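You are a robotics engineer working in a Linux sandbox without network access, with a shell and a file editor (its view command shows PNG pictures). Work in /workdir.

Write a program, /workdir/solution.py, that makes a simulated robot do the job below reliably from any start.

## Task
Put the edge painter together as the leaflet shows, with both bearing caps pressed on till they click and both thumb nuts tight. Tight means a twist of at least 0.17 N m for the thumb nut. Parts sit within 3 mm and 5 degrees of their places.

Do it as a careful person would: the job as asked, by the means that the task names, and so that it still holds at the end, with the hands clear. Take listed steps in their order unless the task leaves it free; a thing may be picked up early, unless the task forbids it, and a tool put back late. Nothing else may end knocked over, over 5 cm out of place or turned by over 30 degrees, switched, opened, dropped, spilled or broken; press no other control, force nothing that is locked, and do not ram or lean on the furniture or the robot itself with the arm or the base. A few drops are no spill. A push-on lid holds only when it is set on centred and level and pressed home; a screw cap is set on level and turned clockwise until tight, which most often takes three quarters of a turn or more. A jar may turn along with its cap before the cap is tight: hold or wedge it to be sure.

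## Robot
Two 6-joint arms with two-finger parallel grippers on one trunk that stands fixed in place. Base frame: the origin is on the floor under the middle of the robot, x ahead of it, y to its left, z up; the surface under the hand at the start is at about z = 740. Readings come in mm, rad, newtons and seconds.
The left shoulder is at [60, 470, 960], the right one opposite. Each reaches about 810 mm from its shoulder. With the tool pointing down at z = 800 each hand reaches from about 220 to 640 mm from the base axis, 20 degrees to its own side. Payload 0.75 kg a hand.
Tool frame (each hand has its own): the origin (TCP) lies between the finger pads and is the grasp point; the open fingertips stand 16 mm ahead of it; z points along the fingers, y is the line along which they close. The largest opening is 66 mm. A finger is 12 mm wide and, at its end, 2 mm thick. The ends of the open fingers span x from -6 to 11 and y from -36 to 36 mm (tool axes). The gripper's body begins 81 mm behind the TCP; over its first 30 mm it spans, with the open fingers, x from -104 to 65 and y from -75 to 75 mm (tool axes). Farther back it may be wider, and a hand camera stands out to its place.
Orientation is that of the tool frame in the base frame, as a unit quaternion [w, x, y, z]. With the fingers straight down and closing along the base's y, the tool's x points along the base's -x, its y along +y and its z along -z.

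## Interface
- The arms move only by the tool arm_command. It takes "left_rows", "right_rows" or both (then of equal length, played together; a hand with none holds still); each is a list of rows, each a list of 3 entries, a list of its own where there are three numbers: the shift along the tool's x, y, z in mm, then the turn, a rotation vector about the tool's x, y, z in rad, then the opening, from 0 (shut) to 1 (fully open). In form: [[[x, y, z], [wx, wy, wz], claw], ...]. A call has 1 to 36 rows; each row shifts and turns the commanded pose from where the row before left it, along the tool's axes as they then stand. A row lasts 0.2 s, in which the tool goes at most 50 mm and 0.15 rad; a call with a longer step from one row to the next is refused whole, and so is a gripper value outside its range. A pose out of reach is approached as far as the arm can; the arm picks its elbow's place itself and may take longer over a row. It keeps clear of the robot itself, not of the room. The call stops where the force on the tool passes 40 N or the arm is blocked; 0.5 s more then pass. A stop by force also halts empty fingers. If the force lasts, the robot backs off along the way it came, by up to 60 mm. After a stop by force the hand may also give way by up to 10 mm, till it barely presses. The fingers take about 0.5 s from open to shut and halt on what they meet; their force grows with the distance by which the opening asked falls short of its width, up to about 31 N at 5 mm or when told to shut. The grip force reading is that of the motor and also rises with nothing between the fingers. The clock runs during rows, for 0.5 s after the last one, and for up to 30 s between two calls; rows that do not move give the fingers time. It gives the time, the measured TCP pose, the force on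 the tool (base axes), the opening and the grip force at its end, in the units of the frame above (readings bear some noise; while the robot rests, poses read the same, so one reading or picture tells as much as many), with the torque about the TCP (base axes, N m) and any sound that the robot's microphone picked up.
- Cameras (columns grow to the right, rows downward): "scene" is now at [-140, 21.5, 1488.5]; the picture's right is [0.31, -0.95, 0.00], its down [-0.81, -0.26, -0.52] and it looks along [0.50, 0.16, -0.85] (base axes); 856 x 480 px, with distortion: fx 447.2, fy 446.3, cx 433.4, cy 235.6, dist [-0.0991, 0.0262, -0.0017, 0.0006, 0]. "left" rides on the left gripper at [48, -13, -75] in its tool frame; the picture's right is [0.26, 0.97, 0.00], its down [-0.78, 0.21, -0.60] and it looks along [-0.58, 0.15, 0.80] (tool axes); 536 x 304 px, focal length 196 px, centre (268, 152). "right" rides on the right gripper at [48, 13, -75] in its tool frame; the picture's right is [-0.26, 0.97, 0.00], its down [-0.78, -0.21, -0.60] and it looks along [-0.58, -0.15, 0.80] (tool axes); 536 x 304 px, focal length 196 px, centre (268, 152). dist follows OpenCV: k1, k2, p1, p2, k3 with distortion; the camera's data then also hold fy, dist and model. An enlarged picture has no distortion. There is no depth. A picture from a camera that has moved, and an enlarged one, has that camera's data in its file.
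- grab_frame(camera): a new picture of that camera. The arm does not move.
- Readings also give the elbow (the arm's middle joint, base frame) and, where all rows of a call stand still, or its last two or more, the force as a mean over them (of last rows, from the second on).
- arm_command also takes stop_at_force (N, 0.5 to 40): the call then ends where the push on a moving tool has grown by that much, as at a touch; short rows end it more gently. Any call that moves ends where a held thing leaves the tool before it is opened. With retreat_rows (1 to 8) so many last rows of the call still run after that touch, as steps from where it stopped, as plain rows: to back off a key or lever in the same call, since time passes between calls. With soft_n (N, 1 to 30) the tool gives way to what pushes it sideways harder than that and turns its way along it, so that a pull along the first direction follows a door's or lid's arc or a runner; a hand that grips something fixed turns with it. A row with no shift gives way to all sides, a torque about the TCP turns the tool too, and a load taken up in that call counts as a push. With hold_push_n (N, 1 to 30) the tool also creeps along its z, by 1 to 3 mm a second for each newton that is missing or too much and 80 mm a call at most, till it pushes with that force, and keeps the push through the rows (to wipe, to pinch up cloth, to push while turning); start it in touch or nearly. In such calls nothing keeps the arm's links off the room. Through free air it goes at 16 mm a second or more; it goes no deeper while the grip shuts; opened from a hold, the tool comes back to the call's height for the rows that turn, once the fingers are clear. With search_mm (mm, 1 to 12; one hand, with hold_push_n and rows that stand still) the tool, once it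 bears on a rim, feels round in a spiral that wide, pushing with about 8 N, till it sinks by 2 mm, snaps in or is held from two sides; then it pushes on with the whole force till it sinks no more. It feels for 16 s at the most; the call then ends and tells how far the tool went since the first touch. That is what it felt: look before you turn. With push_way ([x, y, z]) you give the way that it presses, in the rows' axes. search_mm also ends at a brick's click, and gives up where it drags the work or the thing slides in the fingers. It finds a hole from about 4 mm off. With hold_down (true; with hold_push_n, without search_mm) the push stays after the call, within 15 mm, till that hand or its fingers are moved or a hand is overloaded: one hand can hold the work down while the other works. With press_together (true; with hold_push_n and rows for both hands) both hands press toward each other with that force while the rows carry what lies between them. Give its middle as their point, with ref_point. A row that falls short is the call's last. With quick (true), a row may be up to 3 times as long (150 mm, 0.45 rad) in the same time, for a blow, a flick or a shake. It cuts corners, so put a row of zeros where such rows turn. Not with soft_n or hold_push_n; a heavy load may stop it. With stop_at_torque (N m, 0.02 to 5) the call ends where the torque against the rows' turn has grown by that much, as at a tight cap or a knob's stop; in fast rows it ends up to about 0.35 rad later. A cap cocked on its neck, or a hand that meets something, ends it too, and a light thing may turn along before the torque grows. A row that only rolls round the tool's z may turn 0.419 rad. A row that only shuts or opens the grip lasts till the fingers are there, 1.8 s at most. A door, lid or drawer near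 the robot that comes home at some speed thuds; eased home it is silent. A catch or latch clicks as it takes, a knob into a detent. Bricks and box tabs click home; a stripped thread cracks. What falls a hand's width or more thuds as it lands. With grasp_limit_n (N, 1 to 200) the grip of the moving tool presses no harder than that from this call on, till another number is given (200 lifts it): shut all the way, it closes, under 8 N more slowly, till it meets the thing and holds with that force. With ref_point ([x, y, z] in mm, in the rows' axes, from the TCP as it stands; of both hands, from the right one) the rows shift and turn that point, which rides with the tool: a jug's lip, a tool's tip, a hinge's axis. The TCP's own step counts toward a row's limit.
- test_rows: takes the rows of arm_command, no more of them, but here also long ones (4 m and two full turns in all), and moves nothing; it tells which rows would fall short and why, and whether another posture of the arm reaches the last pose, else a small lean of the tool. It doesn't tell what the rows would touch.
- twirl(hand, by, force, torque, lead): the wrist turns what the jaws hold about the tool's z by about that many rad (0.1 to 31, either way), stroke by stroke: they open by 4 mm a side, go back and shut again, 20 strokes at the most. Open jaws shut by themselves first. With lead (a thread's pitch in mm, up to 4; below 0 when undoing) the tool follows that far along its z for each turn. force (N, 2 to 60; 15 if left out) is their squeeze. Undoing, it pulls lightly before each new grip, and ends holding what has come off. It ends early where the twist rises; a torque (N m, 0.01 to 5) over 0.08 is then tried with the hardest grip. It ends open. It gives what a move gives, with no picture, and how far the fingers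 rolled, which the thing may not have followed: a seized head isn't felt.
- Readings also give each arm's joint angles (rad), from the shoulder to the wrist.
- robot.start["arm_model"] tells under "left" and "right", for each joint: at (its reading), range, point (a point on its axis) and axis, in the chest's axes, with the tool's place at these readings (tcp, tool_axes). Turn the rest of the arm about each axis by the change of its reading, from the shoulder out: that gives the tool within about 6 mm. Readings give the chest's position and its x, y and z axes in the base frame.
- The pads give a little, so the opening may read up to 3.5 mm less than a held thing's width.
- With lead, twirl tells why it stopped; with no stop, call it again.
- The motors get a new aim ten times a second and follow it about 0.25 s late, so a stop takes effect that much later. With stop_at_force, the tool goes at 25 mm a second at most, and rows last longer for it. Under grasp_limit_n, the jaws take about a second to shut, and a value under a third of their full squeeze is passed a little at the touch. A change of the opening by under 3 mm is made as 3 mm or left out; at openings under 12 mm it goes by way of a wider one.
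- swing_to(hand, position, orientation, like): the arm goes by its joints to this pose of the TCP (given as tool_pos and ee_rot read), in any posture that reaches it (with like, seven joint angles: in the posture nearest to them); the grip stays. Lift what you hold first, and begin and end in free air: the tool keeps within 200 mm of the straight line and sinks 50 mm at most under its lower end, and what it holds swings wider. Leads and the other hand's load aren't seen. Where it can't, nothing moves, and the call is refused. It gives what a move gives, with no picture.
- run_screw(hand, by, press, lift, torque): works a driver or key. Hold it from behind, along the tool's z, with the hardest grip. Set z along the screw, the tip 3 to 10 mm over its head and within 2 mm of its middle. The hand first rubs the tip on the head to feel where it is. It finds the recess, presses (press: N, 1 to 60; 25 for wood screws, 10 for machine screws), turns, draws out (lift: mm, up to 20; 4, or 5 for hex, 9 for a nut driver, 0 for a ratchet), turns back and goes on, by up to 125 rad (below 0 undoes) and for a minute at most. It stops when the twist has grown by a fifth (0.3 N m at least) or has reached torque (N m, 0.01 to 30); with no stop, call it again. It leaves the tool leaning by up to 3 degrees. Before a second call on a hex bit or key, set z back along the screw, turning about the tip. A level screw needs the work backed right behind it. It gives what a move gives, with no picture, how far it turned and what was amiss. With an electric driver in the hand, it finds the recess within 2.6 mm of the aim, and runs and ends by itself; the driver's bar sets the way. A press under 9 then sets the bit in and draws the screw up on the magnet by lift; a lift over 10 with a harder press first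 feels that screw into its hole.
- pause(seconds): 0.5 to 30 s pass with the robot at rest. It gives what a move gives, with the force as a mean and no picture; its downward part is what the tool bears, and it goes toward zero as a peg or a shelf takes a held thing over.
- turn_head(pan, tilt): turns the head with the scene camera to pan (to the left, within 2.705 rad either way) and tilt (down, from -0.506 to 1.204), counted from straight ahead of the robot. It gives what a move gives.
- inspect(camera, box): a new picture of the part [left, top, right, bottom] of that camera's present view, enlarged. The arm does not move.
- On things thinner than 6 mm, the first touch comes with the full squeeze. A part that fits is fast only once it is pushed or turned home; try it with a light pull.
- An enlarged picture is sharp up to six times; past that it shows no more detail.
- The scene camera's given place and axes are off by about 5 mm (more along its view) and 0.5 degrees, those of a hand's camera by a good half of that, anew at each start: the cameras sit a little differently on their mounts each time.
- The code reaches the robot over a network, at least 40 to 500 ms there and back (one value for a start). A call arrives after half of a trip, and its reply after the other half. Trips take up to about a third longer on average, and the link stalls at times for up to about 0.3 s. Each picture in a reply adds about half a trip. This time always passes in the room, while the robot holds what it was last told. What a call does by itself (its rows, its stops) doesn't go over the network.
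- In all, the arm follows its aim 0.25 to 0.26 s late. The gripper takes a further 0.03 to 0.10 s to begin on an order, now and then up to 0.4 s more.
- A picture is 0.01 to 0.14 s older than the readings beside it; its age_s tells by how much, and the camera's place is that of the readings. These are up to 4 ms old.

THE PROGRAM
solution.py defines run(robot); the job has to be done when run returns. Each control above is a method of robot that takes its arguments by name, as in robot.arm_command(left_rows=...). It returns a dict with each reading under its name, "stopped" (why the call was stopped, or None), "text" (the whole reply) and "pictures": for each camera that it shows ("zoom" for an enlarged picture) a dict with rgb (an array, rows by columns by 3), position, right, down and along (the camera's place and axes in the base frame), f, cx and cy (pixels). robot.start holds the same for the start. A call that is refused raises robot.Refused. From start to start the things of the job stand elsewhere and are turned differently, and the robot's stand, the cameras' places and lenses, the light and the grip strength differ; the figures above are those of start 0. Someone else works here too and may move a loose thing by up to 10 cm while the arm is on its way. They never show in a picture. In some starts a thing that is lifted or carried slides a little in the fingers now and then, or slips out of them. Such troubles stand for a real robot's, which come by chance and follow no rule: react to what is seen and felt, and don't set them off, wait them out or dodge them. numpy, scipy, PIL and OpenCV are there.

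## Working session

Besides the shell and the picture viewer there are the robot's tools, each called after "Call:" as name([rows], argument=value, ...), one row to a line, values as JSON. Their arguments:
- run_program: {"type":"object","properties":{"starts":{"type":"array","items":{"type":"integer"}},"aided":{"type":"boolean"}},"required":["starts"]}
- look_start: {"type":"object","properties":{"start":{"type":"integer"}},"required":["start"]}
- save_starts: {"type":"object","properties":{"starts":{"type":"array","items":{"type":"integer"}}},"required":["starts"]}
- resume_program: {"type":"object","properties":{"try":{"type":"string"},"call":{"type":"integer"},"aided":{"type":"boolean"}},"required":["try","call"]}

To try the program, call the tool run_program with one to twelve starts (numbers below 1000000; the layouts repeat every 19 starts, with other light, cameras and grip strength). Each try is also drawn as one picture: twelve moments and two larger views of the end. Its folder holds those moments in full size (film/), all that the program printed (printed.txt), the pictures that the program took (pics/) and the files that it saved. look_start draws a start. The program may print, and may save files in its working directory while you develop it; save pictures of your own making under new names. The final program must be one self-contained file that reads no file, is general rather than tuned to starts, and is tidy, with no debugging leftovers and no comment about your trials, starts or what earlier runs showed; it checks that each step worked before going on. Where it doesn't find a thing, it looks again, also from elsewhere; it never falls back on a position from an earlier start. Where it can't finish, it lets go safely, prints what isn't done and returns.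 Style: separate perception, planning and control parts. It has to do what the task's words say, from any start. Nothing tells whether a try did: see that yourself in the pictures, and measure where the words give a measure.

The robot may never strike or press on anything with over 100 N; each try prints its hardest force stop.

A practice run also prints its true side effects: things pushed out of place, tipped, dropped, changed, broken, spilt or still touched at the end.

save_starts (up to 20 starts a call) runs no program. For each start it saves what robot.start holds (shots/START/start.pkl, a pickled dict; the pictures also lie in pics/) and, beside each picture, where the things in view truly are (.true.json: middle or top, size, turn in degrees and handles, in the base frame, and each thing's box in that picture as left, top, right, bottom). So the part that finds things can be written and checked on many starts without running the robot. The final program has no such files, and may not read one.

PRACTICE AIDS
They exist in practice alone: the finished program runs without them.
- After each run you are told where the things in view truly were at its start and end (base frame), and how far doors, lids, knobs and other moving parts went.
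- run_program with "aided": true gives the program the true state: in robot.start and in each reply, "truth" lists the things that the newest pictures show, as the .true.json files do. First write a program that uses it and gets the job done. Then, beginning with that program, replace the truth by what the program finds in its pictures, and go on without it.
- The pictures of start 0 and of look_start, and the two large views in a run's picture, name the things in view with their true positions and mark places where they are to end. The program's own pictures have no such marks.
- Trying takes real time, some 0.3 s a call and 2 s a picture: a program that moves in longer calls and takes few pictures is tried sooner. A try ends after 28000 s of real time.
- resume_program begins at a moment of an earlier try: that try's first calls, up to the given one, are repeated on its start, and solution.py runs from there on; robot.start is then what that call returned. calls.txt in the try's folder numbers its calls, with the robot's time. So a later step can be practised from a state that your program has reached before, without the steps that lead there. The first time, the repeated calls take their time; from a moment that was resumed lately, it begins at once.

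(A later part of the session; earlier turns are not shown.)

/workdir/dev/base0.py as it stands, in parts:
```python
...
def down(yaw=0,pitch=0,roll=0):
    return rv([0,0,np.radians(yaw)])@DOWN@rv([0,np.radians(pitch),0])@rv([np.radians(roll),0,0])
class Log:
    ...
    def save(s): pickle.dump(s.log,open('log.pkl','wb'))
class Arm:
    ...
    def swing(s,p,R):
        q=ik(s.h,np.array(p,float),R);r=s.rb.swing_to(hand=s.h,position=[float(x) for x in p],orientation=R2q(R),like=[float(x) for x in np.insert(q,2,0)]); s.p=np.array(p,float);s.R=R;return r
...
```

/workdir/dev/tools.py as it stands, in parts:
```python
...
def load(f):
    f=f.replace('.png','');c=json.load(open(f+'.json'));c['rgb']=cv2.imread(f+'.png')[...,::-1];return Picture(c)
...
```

View /workdir/v/a.png

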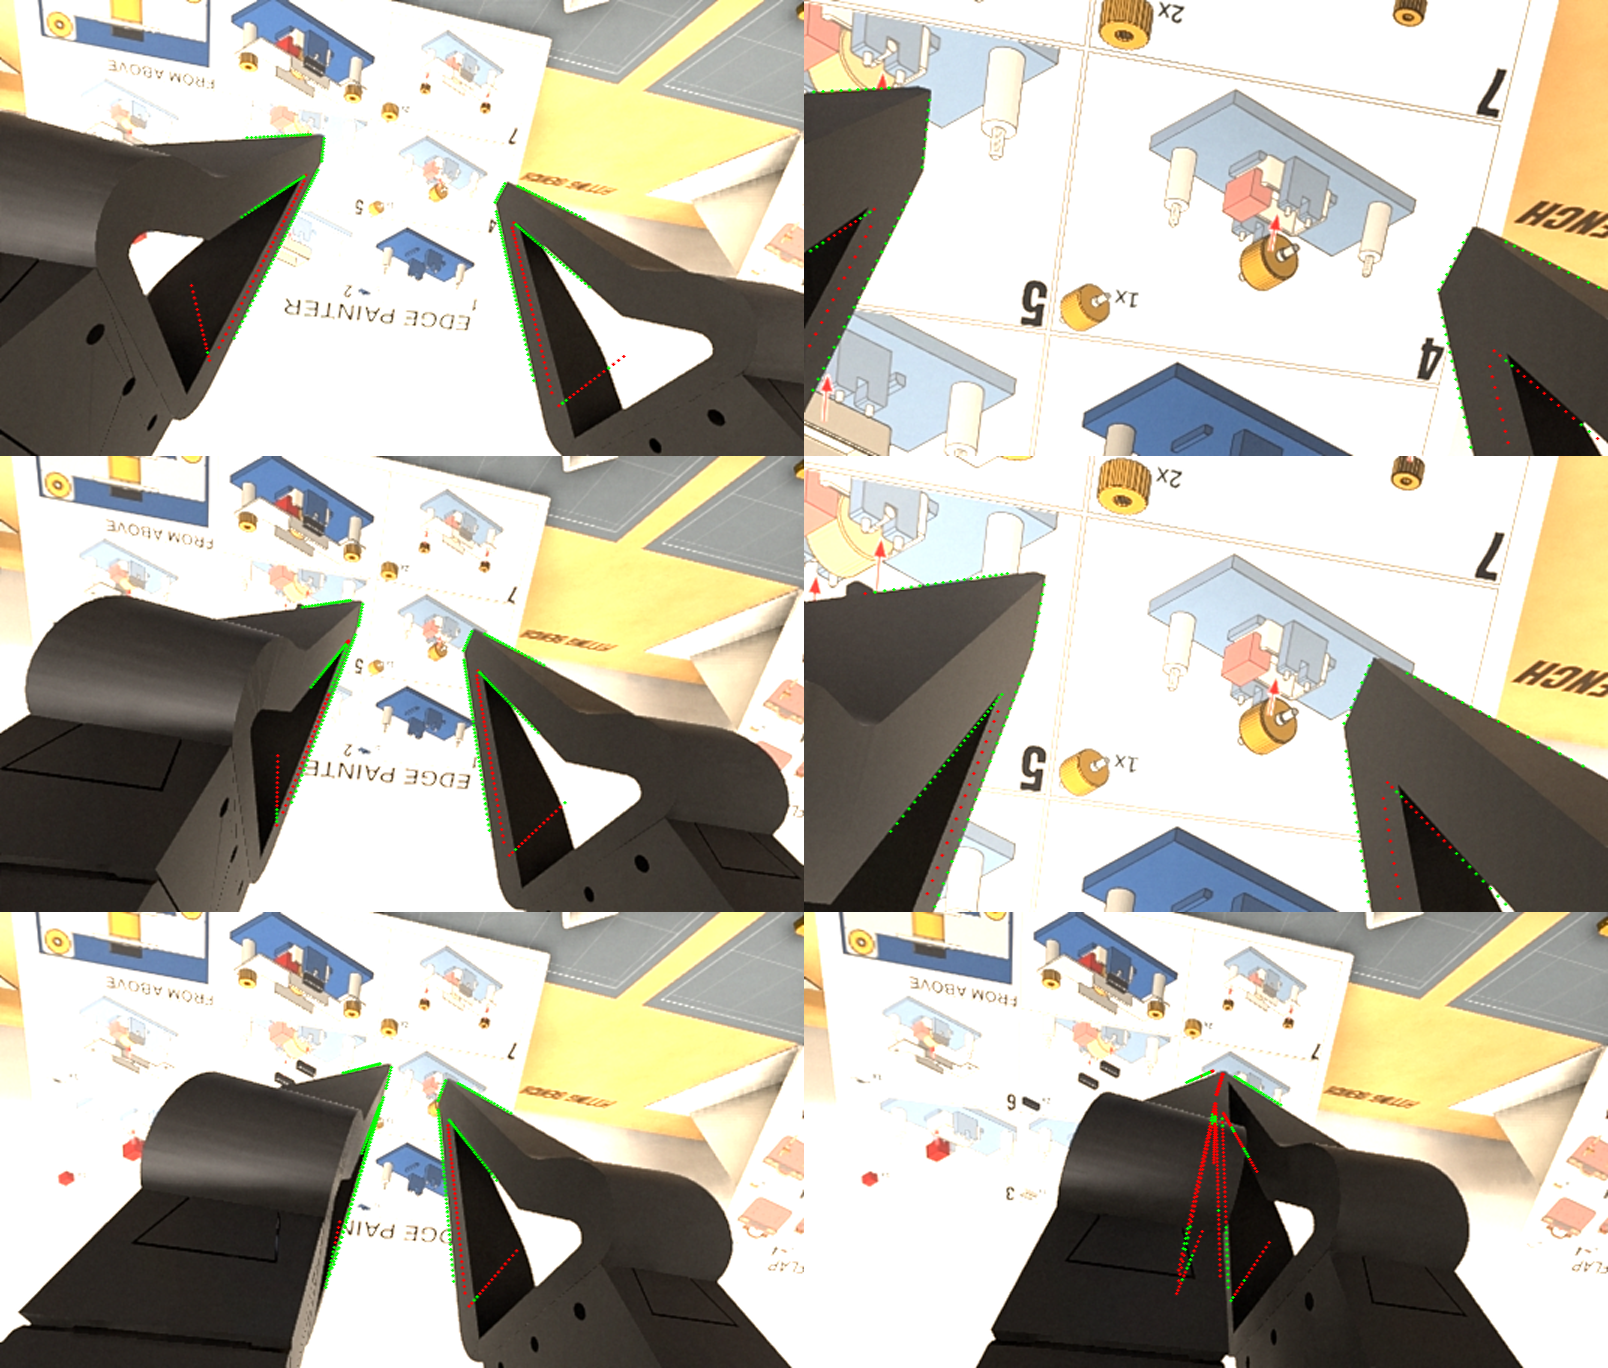

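```bash
cd /workdir; cat > dev/e6.py <<'EOF'
def run(robot):
    rb=Log(robot)
    try: main(rb)
    finally: rb.save()
def main(rb):
    A={'left':Arm(rb,'left'),'right':Arm(rb,'right')};L=A['left'];Rr=A['right']
    out={'start':rb.start}
    L.swing([330,470,1050],down());Rr.swing([330,-470,1050],down())
    rb.turn_head(pan=0.04,tilt=0.92)
    r=rb.grab_frame(camera='scene');out['full']=r['pictures']['scene'];out['truth']=r['truth'];out['tiles']=[]
    for v in (160,280):
        for u in (190,430):
            out['tiles'].append(rb.inspect(camera='scene',box=[u-8,v-5,u+248,v+138])['pictures']['zoom'])
    pickle.dump(out,open('survey.pkl','wb'))
EOF
cat dev/base0.py dev/kin0.py dev/e6.py > solution.py
python3 - <<'EOF'
import json,numpy as np
np.set_printoptions(suppress=True,precision=0,linewidth=220)
for i in range(19):
    T=json.load(open(f'shots/{i}/pics/000_scene.true.json'))['things']
    d={}
    for t in T: d.setdefault(t['name'],[]).append(t)
    lid=d.get('case lid',[None])[0];nc=d.get('name card frame',[None])[0]
    m=np.array(lid['centre'][:2])+[5,420] if lid else np.array(nc['centre'][:2])-[85,330]
    lf=d.get('edge painter leaflet',[None])[0]
    s=' '.join('%s(%d,%d)'%(t['name'].split()[-1][:3],*(np.array(t['centre'][:2])-m)) for t in T if t['name'].split()[0] in('edge','paint','guide','bearing','thumb'))
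    print(i,m,s,lf and (lf['yaw'],lf['size']))
EOF
```

```text
0 [395.  70.] fra(19,19) tro(45,237) rol(-41,203) wip(-108,46) dec(61,-160) cap(49,-304) cap(-159,48) nut(112,-77) nut(-48,-256) None
1 [395. 120.] fra(5,-25) tro(103,125) rol(7,111) wip(-168,16) dec(32,-216) cap(100,59) cap(18,216) nut(-99,121) nut(-149,-234) lea(271,-68) (-89.0, [420.0, 193.0, 265.0])Traceback (most recent call last):
  File "<stdin>", line 8, in <module>
TypeError: 'NoneType' object is not subscriptable
```

Call:
run_program(starts=[19,20,21,22,23,24,25,26,27,28], aided=true)

```text
start 19: the program ran to its end; ended at 6 s after 8 calls; force stops 0; side effects: none; picture: runs/009_start19/film.png
truly, at the start (base frame, mm): edge painter frame middle [414.0, 89.0, 772.0], turned -171.0 degrees; paint trough middle [440.0, 307.0, 751.0], turned 124.0 degrees; paint roller middle [354.0, 273.0, 764.0], turned -74.0 degrees; paint wiper middle [287.0, 116.0, 751.0], turned 105.0 degrees; guide deck middle [456.0, -90.0, 748.0], turned -3.0 degrees; bearing cap middle [444.0, -233.0, 745.0], turned 29.0 degrees; bearing cap middle [235.0, 118.0, 745.0], turned -75.0 degrees; thumb nut middle [507.0, -6.0, 747.0], turned -14.0 degrees; thumb nut middle [347.0, -186.0, 747.0], turned -154.0 degrees; roller cradle middle [354.0, 272.0, 754.0], turned -74.0 degrees; oval turn lock middle [395.0, 395.0, 749.0], turned -90.0 degrees; knurled handle nut middle [320.0, 410.0, 748.0], turned -90.0 degrees; knurled handle nut middle [265.0, 410.0, 748.0], turned -90.0 degrees; name card frame middle [480.0, 400.0, 744.0], turned -90.0 degrees; rivet cap middle [320.0, 471.0, 745.0], turned -90.0 degrees; strap keeper middle [385.0, 475.0, 744.0], turned -90.0 degrees
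truly, at the end (base frame, mm): edge painter frame middle [414.0, 89.0, 772.0], turned -171.0 degrees; paint trough middle [440.0, 307.0, 751.0], turned 124.0 degrees; paint roller middle [354.0, 273.0, 764.0], turned -74.0 degrees; paint wiper middle [287.0, 116.0, 751.0], turned 105.0 degrees; guide deck middle [456.0, -90.0, 748.0], turned -3.0 degrees; bearing cap middle [444.0, -233.0, 745.0], turned 29.0 degrees; bearing cap middle [235.0, 118.0, 745.0], turned -75.0 degrees; thumb nut middle [507.0, -6.0, 747.0], turned -14.0 degrees; thumb nut middle [347.0, -186.0, 747.0], turned -154.0 degrees; rivet cap middle [320.0, 471.0, 745.0], turned -90.0 degrees; knurled handle nut middle [320.0, 410.0, 748.0], turned -90.0 degrees; strap keeper middle [385.0, 475.0, 744.0], turned -90.0 degrees; rivet cap middle [320.0, 523.0, 745.0], turned -90.0 degrees; rivet cap middle [265.0, 471.0, 745.0], turned -90.0 degrees; long divider middle [336.0, -590.0, 762.0], turned -90.0 degrees; knurled handle nut middle [265.0, 410.0, 748.0], turned -90.0 degrees

start 20: the program ran to its end; ended at 9 s after 8 calls; force stops 0; side effects: none; picture: runs/009_start20/film.png
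truly, at the start (base frame, mm): edge painter frame middle [400.0, 95.0, 772.0], turned 173.0 degrees; paint trough middle [498.0, 245.0, 751.0], turned 34.0 degrees; paint roller middle [402.0, 231.0, 764.0], turned -66.0 degrees; paint wiper middle [227.0, 136.0, 751.0], turned -139.0 degrees; guide deck middle [427.0, -96.0, 748.0], turned 54.0 degrees; bearing cap middle [495.0, 179.0, 745.0], turned -14.0 degrees; bearing cap middle [413.0, 336.0, 745.0], turned -74.0 degrees; thumb nut middle [296.0, 241.0, 747.0], turned -138.0 degrees; thumb nut middle [246.0, -114.0, 747.0], turned 77.0 degrees; roller cradle middle [402.0, 231.0, 754.0], turned -66.0 degrees; oval turn lock middle [395.0, 445.0, 749.0], turned -90.0 degrees; knurled handle nut middle [320.0, 460.0, 748.0], turned -90.0 degrees; knurled handle nut middle [265.0, 460.0, 748.0], turned -90.0 degrees; name card frame middle [480.0, 450.0, 744.0], turned -90.0 degrees; strap keeper middle [385.0, 525.0, 744.0], turned -90.0 degrees; rivet cap middle [320.0, 521.0, 745.0], turned -90.0 degrees
truly, at the end (base frame, mm): edge painter frame middle [400.0, 95.0, 772.0], turned 173.0 degrees; paint trough middle [498.0, 245.0, 751.0], turned 34.0 degrees; paint roller middle [402.0, 231.0, 764.0], turned -66.0 degrees; paint wiper middle [227.0, 136.0, 751.0], turned -139.0 degrees; guide deck middle [427.0, -96.0, 748.0], turned 54.0 degrees; bearing cap middle [495.0, 179.0, 745.0], turned -14.0 degrees; bearing cap middle [413.0, 336.0, 745.0], turned -74.0 degrees; thumb nut middle [296.0, 241.0, 747.0], turned -138.0 degrees; thumb nut middle [246.0, -114.0, 747.0], turned 77.0 degrees; long divider middle [336.0, -540.0, 762.0], turned -90.0 degrees; short divider middle [304.0, -540.0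, 762.0], turned -90.0 degrees; knurled handle nut middle [320.0, 460.0, 748.0], turned -90.0 degrees; short divider middle [272.0, -540.0, 762.0], turned -90.0 degrees; rivet cap middle [320.0, 521.0, 745.0], turned -90.0 degrees; knurled handle nut middle [265.0, 460.0, 748.0], turned -90.0 degrees; short divider middle [240.0, -540.0, 762.0], turned -90.0 degrees

start 21: the program ran to its end; ended at 7 s after 8 calls; force stops 0; side effects: none; picture: runs/009_start21/film.png
truly, at the start (base frame, mm): edge painter frame middle [452.0, 70.0, 772.0], turned -166.0 degrees; paint trough middle [615.0, 10.0, 751.0], turned 76.0 degrees; paint roller middle [481.0, 184.0, 764.0], turned -108.0 degrees; paint wiper middle [388.0, -25.0, 751.0], turned 41.0 degrees; guide deck middle [538.0, -220.0, 748.0], turned 74.0 degrees; bearing cap middle [648.0, 116.0, 745.0], turned -170.0 degrees; bearing cap middle [495.0, -51.0, 745.0], turned 68.0 degrees; thumb nut middle [428.0, -109.0, 747.0], turned -104.0 degrees; thumb nut middle [445.0, -182.0, 747.0], turned -18.0 degrees; roller cradle middle [481.0, 183.0, 754.0], turned -108.0 degrees; case lid middle [490.0, -400.0, 767.0], turned 0.0 degrees; knurled handle nut middle [365.0, 360.0, 748.0], turned -90.0 degrees; knurled handle nut middle [420.0, 360.0, 748.0], turned -90.0 degrees; oval turn lock middle [495.0, 345.0, 749.0], turned -90.0 degrees; rivet cap middle [365.0, 421.0, 745.0], turned -90.0 degrees; rivet cap middle [420.0, 421.0, 745.0], turned -90.0 degrees
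truly, at the end (base frame, mm): edge painter frame middle [452.0, 70.0, 772.0], turned -166.0 degrees; paint trough middle [615.0, 10.0, 751.0], turned 76.0 degrees; paint roller middle [481.0, 184.0, 764.0], turned -108.0 degrees; paint wiper middle [388.0, -25.0, 751.0], turned 41.0 degrees; guide deck middle [538.0, -220.0, 748.0], turned 74.0 degrees; bearing cap middle [648.0, 116.0, 745.0], turned -170.0 degrees; bearing cap middle [495.0, -51.0, 745.0], turned 68.0 degrees; thumb nut middle [428.0, -109.0, 747.0], turned -104.0 degrees; thumb nut middle [445.0, -182.0, 747.0], turned -18.0 degrees; rivet cap middle [365.0, 473.0, 745.0], turned -90.0 degrees; rivet cap middle [365.0, 421.0, 745.0], turned -90.0 degrees; rivet cap middle [365.0, 525.0, 745.0], turned -90.0 degrees; rivet cap middle [420.0, 473.0, 745.0], turned -90.0 degrees; rivet cap middle [420.0, 421.0, 745.0], turned -90.0 degrees; rivet cap middle [420.0, 525.0, 745.0], turned -90.0 degrees; knurled handle nut middle [365.0, 360.0, 748.0], turned -90.0 degrees

start 22: the program ran to its end; ended at 7 s after 8 calls; force stops 0; side effects: none; picture: runs/009_start22/film.png
truly, at the start (base frame, mm): edge painter frame middle [418.0, 94.0, 772.0], turned -165.0 degrees; paint trough middle [498.0, 235.0, 751.0], turned 116.0 degrees; paint roller middle [284.0, 235.0, 764.0], turned -89.0 degrees; paint wiper middle [269.0, -97.0, 751.0], turned -131.0 degrees; guide deck middle [432.0, -176.0, 748.0], turned 70.0 degrees; bearing cap middle [287.0, 91.0, 745.0], turned 80.0 degrees; bearing cap middle [342.0, -210.0, 745.0], turned 84.0 degrees; thumb nut middle [456.0, -53.0, 747.0], turned -125.0 degrees; thumb nut middle [323.0, -73.0, 747.0], turned -2.0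 degrees; roller cradle middle [284.0, 235.0, 754.0], turned -89.0 degrees; oval turn lock middle [395.0, 395.0, 749.0], turned -90.0 degrees; edge painter leaflet middle [682.0, 53.0, 873.0], turned -100.0 degrees; name card frame middle [480.0, 400.0, 744.0], turned -90.0 degrees; case lid middle [390.0, -350.0, 767.0], turned 0.0 degrees; knurled handle nut middle [320.0, 410.0, 748.0], turned -90.0 degrees; knurled handle nut middle [265.0, 410.0, 748.0], turned -90.0 degrees
truly, at the end (base frame, mm): edge painter frame middle [418.0, 94.0, 772.0], turned -165.0 degrees; paint trough middle [498.0, 235.0, 751.0], turned 116.0 degrees; paint roller middle [284.0, 235.0, 764.0], turned -89.0 degrees; paint wiper middle [269.0, -97.0, 751.0], turned -131.0 degrees; guide deck middle [432.0, -176.0, 748.0], turned 70.0 degrees; bearing cap middle [287.0, 91.0, 745.0], turned 80.0 degrees; bearing cap middle [342.0, -210.0, 745.0], turned 84.0 degrees; thumb nut middle [456.0, -53.0, 747.0], turned -125.0 degrees; thumb nut middle [323.0, -73.0, 747.0], turned -2.0 degrees; rivet cap middle [320.0, 471.0, 745.0], turned -90.0 degrees; knurled handle nut middle [320.0, 410.0, 748.0], turned -90.0 degrees; strap keeper middle [385.0, 475.0, 744.0], turned -90.0 degrees; rivet cap middle [320.0, 523.0, 745.0], turned -90.0 degrees; rivet cap middle [265.0, 471.0, 745.0], turned -90.0 degrees; long divider middle [336.0, -590.0, 762.0], turned -90.0 degrees; short divider middle [304.0, -590.0, 762.0], turned -90.0 degrees

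start 23: the program ran to its end; ended at 5 s after 8 calls; force stops 0; side effects: none; picture: runs/009_start23/film.png
truly, at the start (base frame, mm): edge painter frame middle [360.0, -153.0, 772.0], turned 175.0 degrees; paint trough middle [458.0, -35.0, 751.0], turned -133.0 degrees; paint roller middle [294.0, 78.0, 764.0], turned -66.0 degrees; paint wiper middle [335.0, -252.0, 751.0], turned -17.0 degrees; guide deck middle [514.0, -294.0, 748.0], turned 85.0 degrees; bearing cap middle [224.0, -65.0, 745.0], turned -116.0 degrees; bearing cap middle [411.0, 59.0, 745.0], turned 17.0 degrees; thumb nut middle [526.0, -165.0, 747.0], turned 116.0 degrees; thumb nut middle [485.0, 61.0, 747.0], turned 37.0 degrees; roller cradle middle [294.0, 77.0, 754.0], turned -66.0 degrees; oval turn lock middle [395.0, 245.0, 749.0], turned -90.0 degrees; knurled handle nut middle [320.0, 260.0, 748.0], turned -90.0 degrees; knurled handle nut middle [265.0, 260.0, 748.0], turned -90.0 degrees; name card frame middle [480.0, 250.0, 744.0], turned -90.0 degrees; case lid middle [390.0, -500.0, 767.0], turned 0.0 degrees; rivet cap middle [320.0, 321.0, 745.0], turned -90.0 degrees
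truly, at the end (base frame, mm): edge painter frame middle [360.0, -153.0, 772.0], turned 175.0 degrees; paint trough middle [458.0, -35.0, 751.0], turned -133.0 degrees; paint roller middle [294.0, 78.0, 764.0], turned -66.0 degrees; paint wiper middle [335.0, -252.0, 751.0], turned -17.0 degrees; guide deck middle [514.0, -294.0, 748.0], turned 85.0 degrees; bearing cap middle [224.0, -65.0, 745.0], turned -116.0 degrees; bearing cap middle [411.0, 59.0, 745.0], turned 17.0 degrees; thumb nut middle [526.0, -165.0, 747.0], turned 116.0 degrees; thumb nut middle [485.0, 61.0, 747.0], turned 37.0 degrees; case lid middle [390.0, -500.0, 767.0], turned 0.0 degrees; rivet cap middle [320.0, 425.0, 745.0], turned -90.0 degrees; rivet cap middle [265.0, 425.0, 745.0], turned -90.0 degrees; strap keeper middle [385.0, 405.0, 744.0], turned -90.0 degrees; rivet cap middle [320.0, 373.0, 745.0], turned -90.0 degrees; rivet cap middle [265.0, 373.0, 745.0], turned -90.0 degrees; rolled handle middle [250.0, 620.0, 765.0], turned -90.0 degrees

start 24: the program ran to its end; ended at 7 s after 8 calls; force stops 0; side effects: none; picture: runs/009_start24/film.png
truly, at the start (base frame, mm): edge painter frame middle [420.0, 11.0, 772.0], turned -170.0 degrees; paint trough middle [315.0, 189.0, 751.0], turned -17.0 degrees; paint roller middle [445.0, 188.0, 764.0], turned -104.0 degrees; paint wiper middle [540.0, 154.0, 751.0], turned 135.0 degrees; guide deck middle [394.0, -147.0, 748.0], turned -152.0 degrees; bearing cap middle [247.0, 142.0, 745.0], turned -113.0 degrees; bearing cap middle [548.0, -71.0, 745.0], turned -169.0 degrees; thumb nut middle [374.0, 95.0, 747.0], turned -84.0 degrees; thumb nut middle [259.0, 58.0, 747.0], turned 8.0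 degrees; case lid middle [390.0, -400.0, 767.0], turned 0.0 degrees; roller cradle middle [444.0, 187.0, 754.0], turned -104.0 degrees; knurled handle nut middle [265.0, 360.0, 748.0], turned -90.0 degrees; knurled handle nut middle [320.0, 360.0, 748.0], turned -90.0 degrees; oval turn lock middle [395.0, 345.0, 749.0], turned -90.0 degrees; rivet cap middle [265.0, 421.0, 745.0], turned -90.0 degrees
truly, at the end (base frame, mm): edge painter frame middle [420.0, 11.0, 772.0], turned -170.0 degrees; paint trough middle [315.0, 189.0, 751.0], turned -17.0 degrees; paint roller middle [445.0, 188.0, 764.0], turned -104.0 degrees; paint wiper middle [540.0, 154.0, 751.0], turned 135.0 degrees; guide deck middle [394.0, -147.0, 748.0], turned -152.0 degrees; bearing cap middle [247.0, 142.0, 745.0], turned -113.0 degrees; bearing cap middle [548.0, -71.0, 745.0], turned -169.0 degrees; thumb nut middle [374.0, 95.0, 747.0], turned -84.0 degrees; thumb nut middle [259.0, 58.0, 747.0], turned 8.0 degrees; case lid middle [390.0, -400.0, 767.0], turned 0.0 degrees; rivet cap middle [320.0, 473.0, 745.0], turned -90.0 degrees; rivet cap middle [320.0, 421.0, 745.0], turned -90.0 degrees; rivet cap middle [320.0, 525.0, 745.0], turned -90.0 degrees; strap keeper middle [385.0, 505.0, 744.0], turned -90.0 degrees; strap keeper middle [385.0, 425.0, 744.0], turned -90.0 degrees; rivet cap middle [265.0, 473.0, 745.0], turned -90.0 degrees

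start 25: the program ran to its end; ended at 8 s after 8 calls; force stops 0; side effects: none; picture: runs/009_start25/film.png
truly, at the start (base frame, mm): edge painter frame middle [433.0, 16.0, 772.0], turned 91.0 degrees; paint trough middle [544.0, 237.0, 751.0], turned -132.0 degrees; paint roller middle [407.0, 181.0, 764.0], turned -98.0 degrees; paint wiper middle [514.0, 166.0, 751.0], turned 123.0 degrees; guide deck middle [360.0, -209.0, 748.0], turned 105.0 degrees; bearing cap middle [261.0, -119.0, 745.0], turned -143.0 degrees; bearing cap middle [546.0, -6.0, 745.0], turned -11.0 degrees; thumb nut middle [478.0, -128.0, 747.0], turned 90.0 degrees; thumb nut middle [226.0, -43.0, 747.0], turned 121.0 degrees; roller cradle middle [407.0, 181.0, 754.0], turned -98.0 degrees; case lid middle [390.0, -400.0, 767.0], turned 0.0 degrees; oval turn lock middle [395.0, 345.0, 749.0], turned -90.0 degrees; knurled handle nut middle [320.0, 360.0, 748.0], turned -90.0 degrees; knurled handle nut middle [265.0, 360.0, 748.0], turned -90.0 degrees; edge painter leaflet middle [700.0, -82.0, 873.0], turned -97.0 degrees; name card frame middle [480.0, 350.0, 744.0], turned -90.0 degrees
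truly, at the end (base frame, mm): edge painter frame middle [433.0, 16.0, 772.0], turned 91.0 degrees; paint trough middle [544.0, 237.0, 751.0], turned -132.0 degrees; paint roller middle [407.0, 181.0, 764.0], turned -98.0 degrees; paint wiper middle [514.0, 166.0, 751.0], turned 123.0 degrees; guide deck middle [360.0, -209.0, 748.0], turned 105.0 degrees; bearing cap middle [261.0, -119.0, 745.0], turned -143.0 degrees; bearing cap middle [546.0, -6.0, 745.0], turned -11.0 degrees; thumb nut middle [478.0, -128.0, 747.0], turned 90.0 degrees; thumb nut middle [226.0, -43.0, 747.0], turned 121.0 degrees; case lid middle [390.0, -400.0, 767.0], turned 0.0 degrees; rivet cap middle [320.0, 473.0, 745.0], turned -90.0 degrees; rivet cap middle [320.0, 421.0, 745.0], turned -90.0 degrees; rivet cap middle [320.0, 525.0, 745.0], turned -90.0 degrees; strap keeper middle [385.0, 505.0, 744.0], turned -90.0 degrees; strap keeper middle [385.0, 425.0, 744.0], turned -90.0 degrees; rivet cap middle [265.0, 473.0, 745.0], turned -90.0 degrees

start 26: the program ran to its end; ended at 8 s after 8 calls; force stops 0; side effects: none; picture: runs/009_start26/film.png
truly, at the start (base frame, mm): edge painter frame middle [379.0, 19.0, 772.0], turned 56.0 degrees; paint trough middle [407.0, 226.0, 751.0], turned 134.0 degrees; paint roller middle [295.0, 156.0, 764.0], turned -85.0 degrees; paint wiper middle [489.0, 166.0, 751.0], turned -18.0 degrees; guide deck middle [440.0, -233.0, 748.0], turned 102.0 degrees; bearing cap middle [527.0, -47.0, 745.0], turned 76.0 degrees; bearing cap middle [490.0, -95.0, 745.0], turned -155.0 degrees; thumb nut middle [355.0, -293.0, 747.0], turned 134.0 degrees; thumb nut middle [289.0, -124.0, 747.0], turned -167.0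 degrees; roller cradle middle [295.0, 155.0, 754.0], turned -85.0 degrees; oval turn lock middle [395.0, 345.0, 749.0], turned -90.0 degrees; knurled handle nut middle [320.0, 360.0, 748.0], turned -90.0 degrees; knurled handle nut middle [265.0, 360.0, 748.0], turned -90.0 degrees; name card frame middle [480.0, 350.0, 744.0], turned -90.0 degrees; case lid middle [390.0, -400.0, 767.0], turned 0.0 degrees; rivet cap middle [320.0, 421.0, 745.0], turned -90.0 degrees
truly, at the end (base frame, mm): edge painter frame middle [379.0, 19.0, 772.0], turned 56.0 degrees; paint trough middle [407.0, 226.0, 751.0], turned 134.0 degrees; paint roller middle [295.0, 156.0, 764.0], turned -85.0 degrees; paint wiper middle [489.0, 166.0, 751.0], turned -18.0 degrees; guide deck middle [440.0, -233.0, 748.0], turned 102.0 degrees; bearing cap middle [527.0, -47.0, 745.0], turned 76.0 degrees; bearing cap middle [490.0, -95.0, 745.0], turned -155.0 degrees; thumb nut middle [355.0, -293.0, 747.0], turned 134.0 degrees; thumb nut middle [289.0, -124.0, 747.0], turned -167.0 degrees; case lid middle [390.0, -400.0, 767.0], turned 0.0 degrees; rivet cap middle [320.0, 473.0, 745.0], turned -90.0 degrees; rivet cap middle [320.0, 421.0, 745.0], turned -90.0 degrees; rivet cap middle [320.0, 525.0, 745.0], turned -90.0 degrees; strap keeper middle [385.0, 505.0, 744.0], turned -90.0 degrees; rivet cap middle [265.0, 473.0, 745.0], turned -90.0 degrees; strap keeper middle [385.0, 425.0, 744.0], turned -90.0 degrees

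start 27: the program ran to its end; ended at 6 s after 8 calls; force stops 0; side effects: none; picture: runs/009_start27/film.png
truly, at the start (base frame, mm): edge painter frame middle [405.0, 63.0, 772.0], turned -91.0 degrees; paint trough middle [509.0, -13.0, 751.0], turned -63.0 degrees; paint roller middle [288.0, 198.0, 764.0], turned -83.0 degrees; paint wiper middle [294.0, 82.0, 751.0], turned -66.0 degrees; guide deck middle [454.0, -170.0, 748.0], turned -60.0 degrees; bearing cap middle [390.0, 252.0, 745.0], turned -116.0 degrees; bearing cap middle [499.0, 230.0, 745.0], turned -40.0 degrees; thumb nut middle [232.0, 31.0, 747.0], turned 163.0 degrees; thumb nut middle [236.0, -206.0, 747.0], turned 51.0 degrees; roller cradle middle [288.0, 197.0, 754.0], turned -83.0 degrees; oval turn lock middle [395.0, 395.0, 749.0], turned -90.0 degrees; knurled handle nut middle [320.0, 410.0, 748.0], turned -90.0 degrees; knurled handle nut middle [265.0, 410.0, 748.0], turned -90.0 degrees; name card frame middle [480.0, 400.0, 744.0], turned -90.0 degrees; case lid middle [390.0, -350.0, 767.0], turned 0.0 degrees; rivet cap middle [320.0, 471.0, 745.0], turned -90.0 degrees
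truly, at the end (base frame, mm): edge painter frame middle [405.0, 63.0, 772.0], turned -91.0 degrees; paint trough middle [509.0, -13.0, 751.0], turned -63.0 degrees; paint roller middle [288.0, 198.0, 764.0], turned -83.0 degrees; paint wiper middle [294.0, 82.0, 751.0], turned -66.0 degrees; guide deck middle [454.0, -170.0, 748.0], turned -60.0 degrees; bearing cap middle [390.0, 252.0, 745.0], turned -116.0 degrees; bearing cap middle [499.0, 230.0, 745.0], turned -40.0 degrees; thumb nut middle [232.0, 31.0, 747.0], turned 163.0 degrees; thumb nut middle [236.0, -206.0, 747.0], turned 51.0 degrees; rivet cap middle [320.0, 471.0, 745.0], turned -90.0 degrees; knurled handle nut middle [320.0, 410.0, 748.0], turned -90.0 degrees; strap keeper middle [385.0, 475.0, 744.0], turned -90.0 degrees; rivet cap middle [320.0, 523.0, 745.0], turned -90.0 degrees; rivet cap middle [265.0, 471.0, 745.0], turned -90.0 degrees; long divider middle [336.0, -590.0, 762.0], turned -90.0 degrees; knurled handle nut middle [265.0, 410.0, 748.0], turned -90.0 degrees

start 28: the program ran to its end; ended at 5 s after 8 calls; force stops 0; side effects: none; picture: runs/009_start28/film.png
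truly, at the start (base frame, mm): edge painter frame middle [530.0, 20.0, 772.0], turned -90.0 degrees; paint trough middle [611.0, 77.0, 751.0], turned -88.0 degrees; paint roller middle [560.0, 167.0, 764.0], turned -61.0 degrees; paint wiper middle [630.0, -89.0, 751.0], turned 17.0 degrees; guide deck middle [490.0, -169.0, 748.0], turned 96.0 degrees; bearing cap middle [343.0, -108.0, 745.0], turned 18.0 degrees; bearing cap middle [335.0, -200.0, 745.0], turned 106.0 degrees; thumb nut middle [354.0, -1.0, 747.0], turned 53.0 degrees; thumb nut middle [427.0, 73.0, 747.0], turned -30.0 degrees; knurled handle nut middle [365.0, 360.0, 748.0], turned -90.0 degrees; case lid middle [490.0, -400.0, 767.0], turned 0.0 degrees; knurled handle nut middle [420.0, 360.0, 748.0], turned -90.0 degrees; roller cradle middle [560.0, 167.0, 754.0], turned -61.0 degrees
truly, at the end (base frame, mm): edge painter frame middle [530.0, 20.0, 772.0], turned -90.0 degrees; paint trough middle [611.0, 77.0, 751.0], turned -88.0 degrees; paint roller middle [560.0, 167.0, 764.0], turned -61.0 degrees; paint wiper middle [630.0, -89.0, 751.0], turned 17.0 degrees; guide deck middle [490.0, -169.0, 748.0], turned 96.0 degrees; bearing cap middle [343.0, -108.0, 745.0], turned 18.0 degrees; bearing cap middle [335.0, -200.0, 745.0], turned 106.0 degrees; thumb nut middle [354.0, -1.0, 747.0], turned 53.0 degrees; thumb nut middle [427.0, 73.0, 747.0], turned -30.0 degrees; rivet cap middle [365.0, 473.0, 745.0], turned -90.0 degrees; rivet cap middle [365.0, 421.0, 745.0], turned -90.0 degrees; rivet cap middle [365.0, 525.0, 745.0], turned -90.0 degrees; rivet cap middle [420.0, 473.0, 745.0], turned -90.0 degrees; rivet cap middle [420.0, 421.0, 745.0], turned -90.0 degrees;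 rivet cap middle [420.0, 525.0, 745.0], turned -90.0 degrees; knurled handle nut middle [365.0, 360.0, 748.0], turned -90.0 degrees
```

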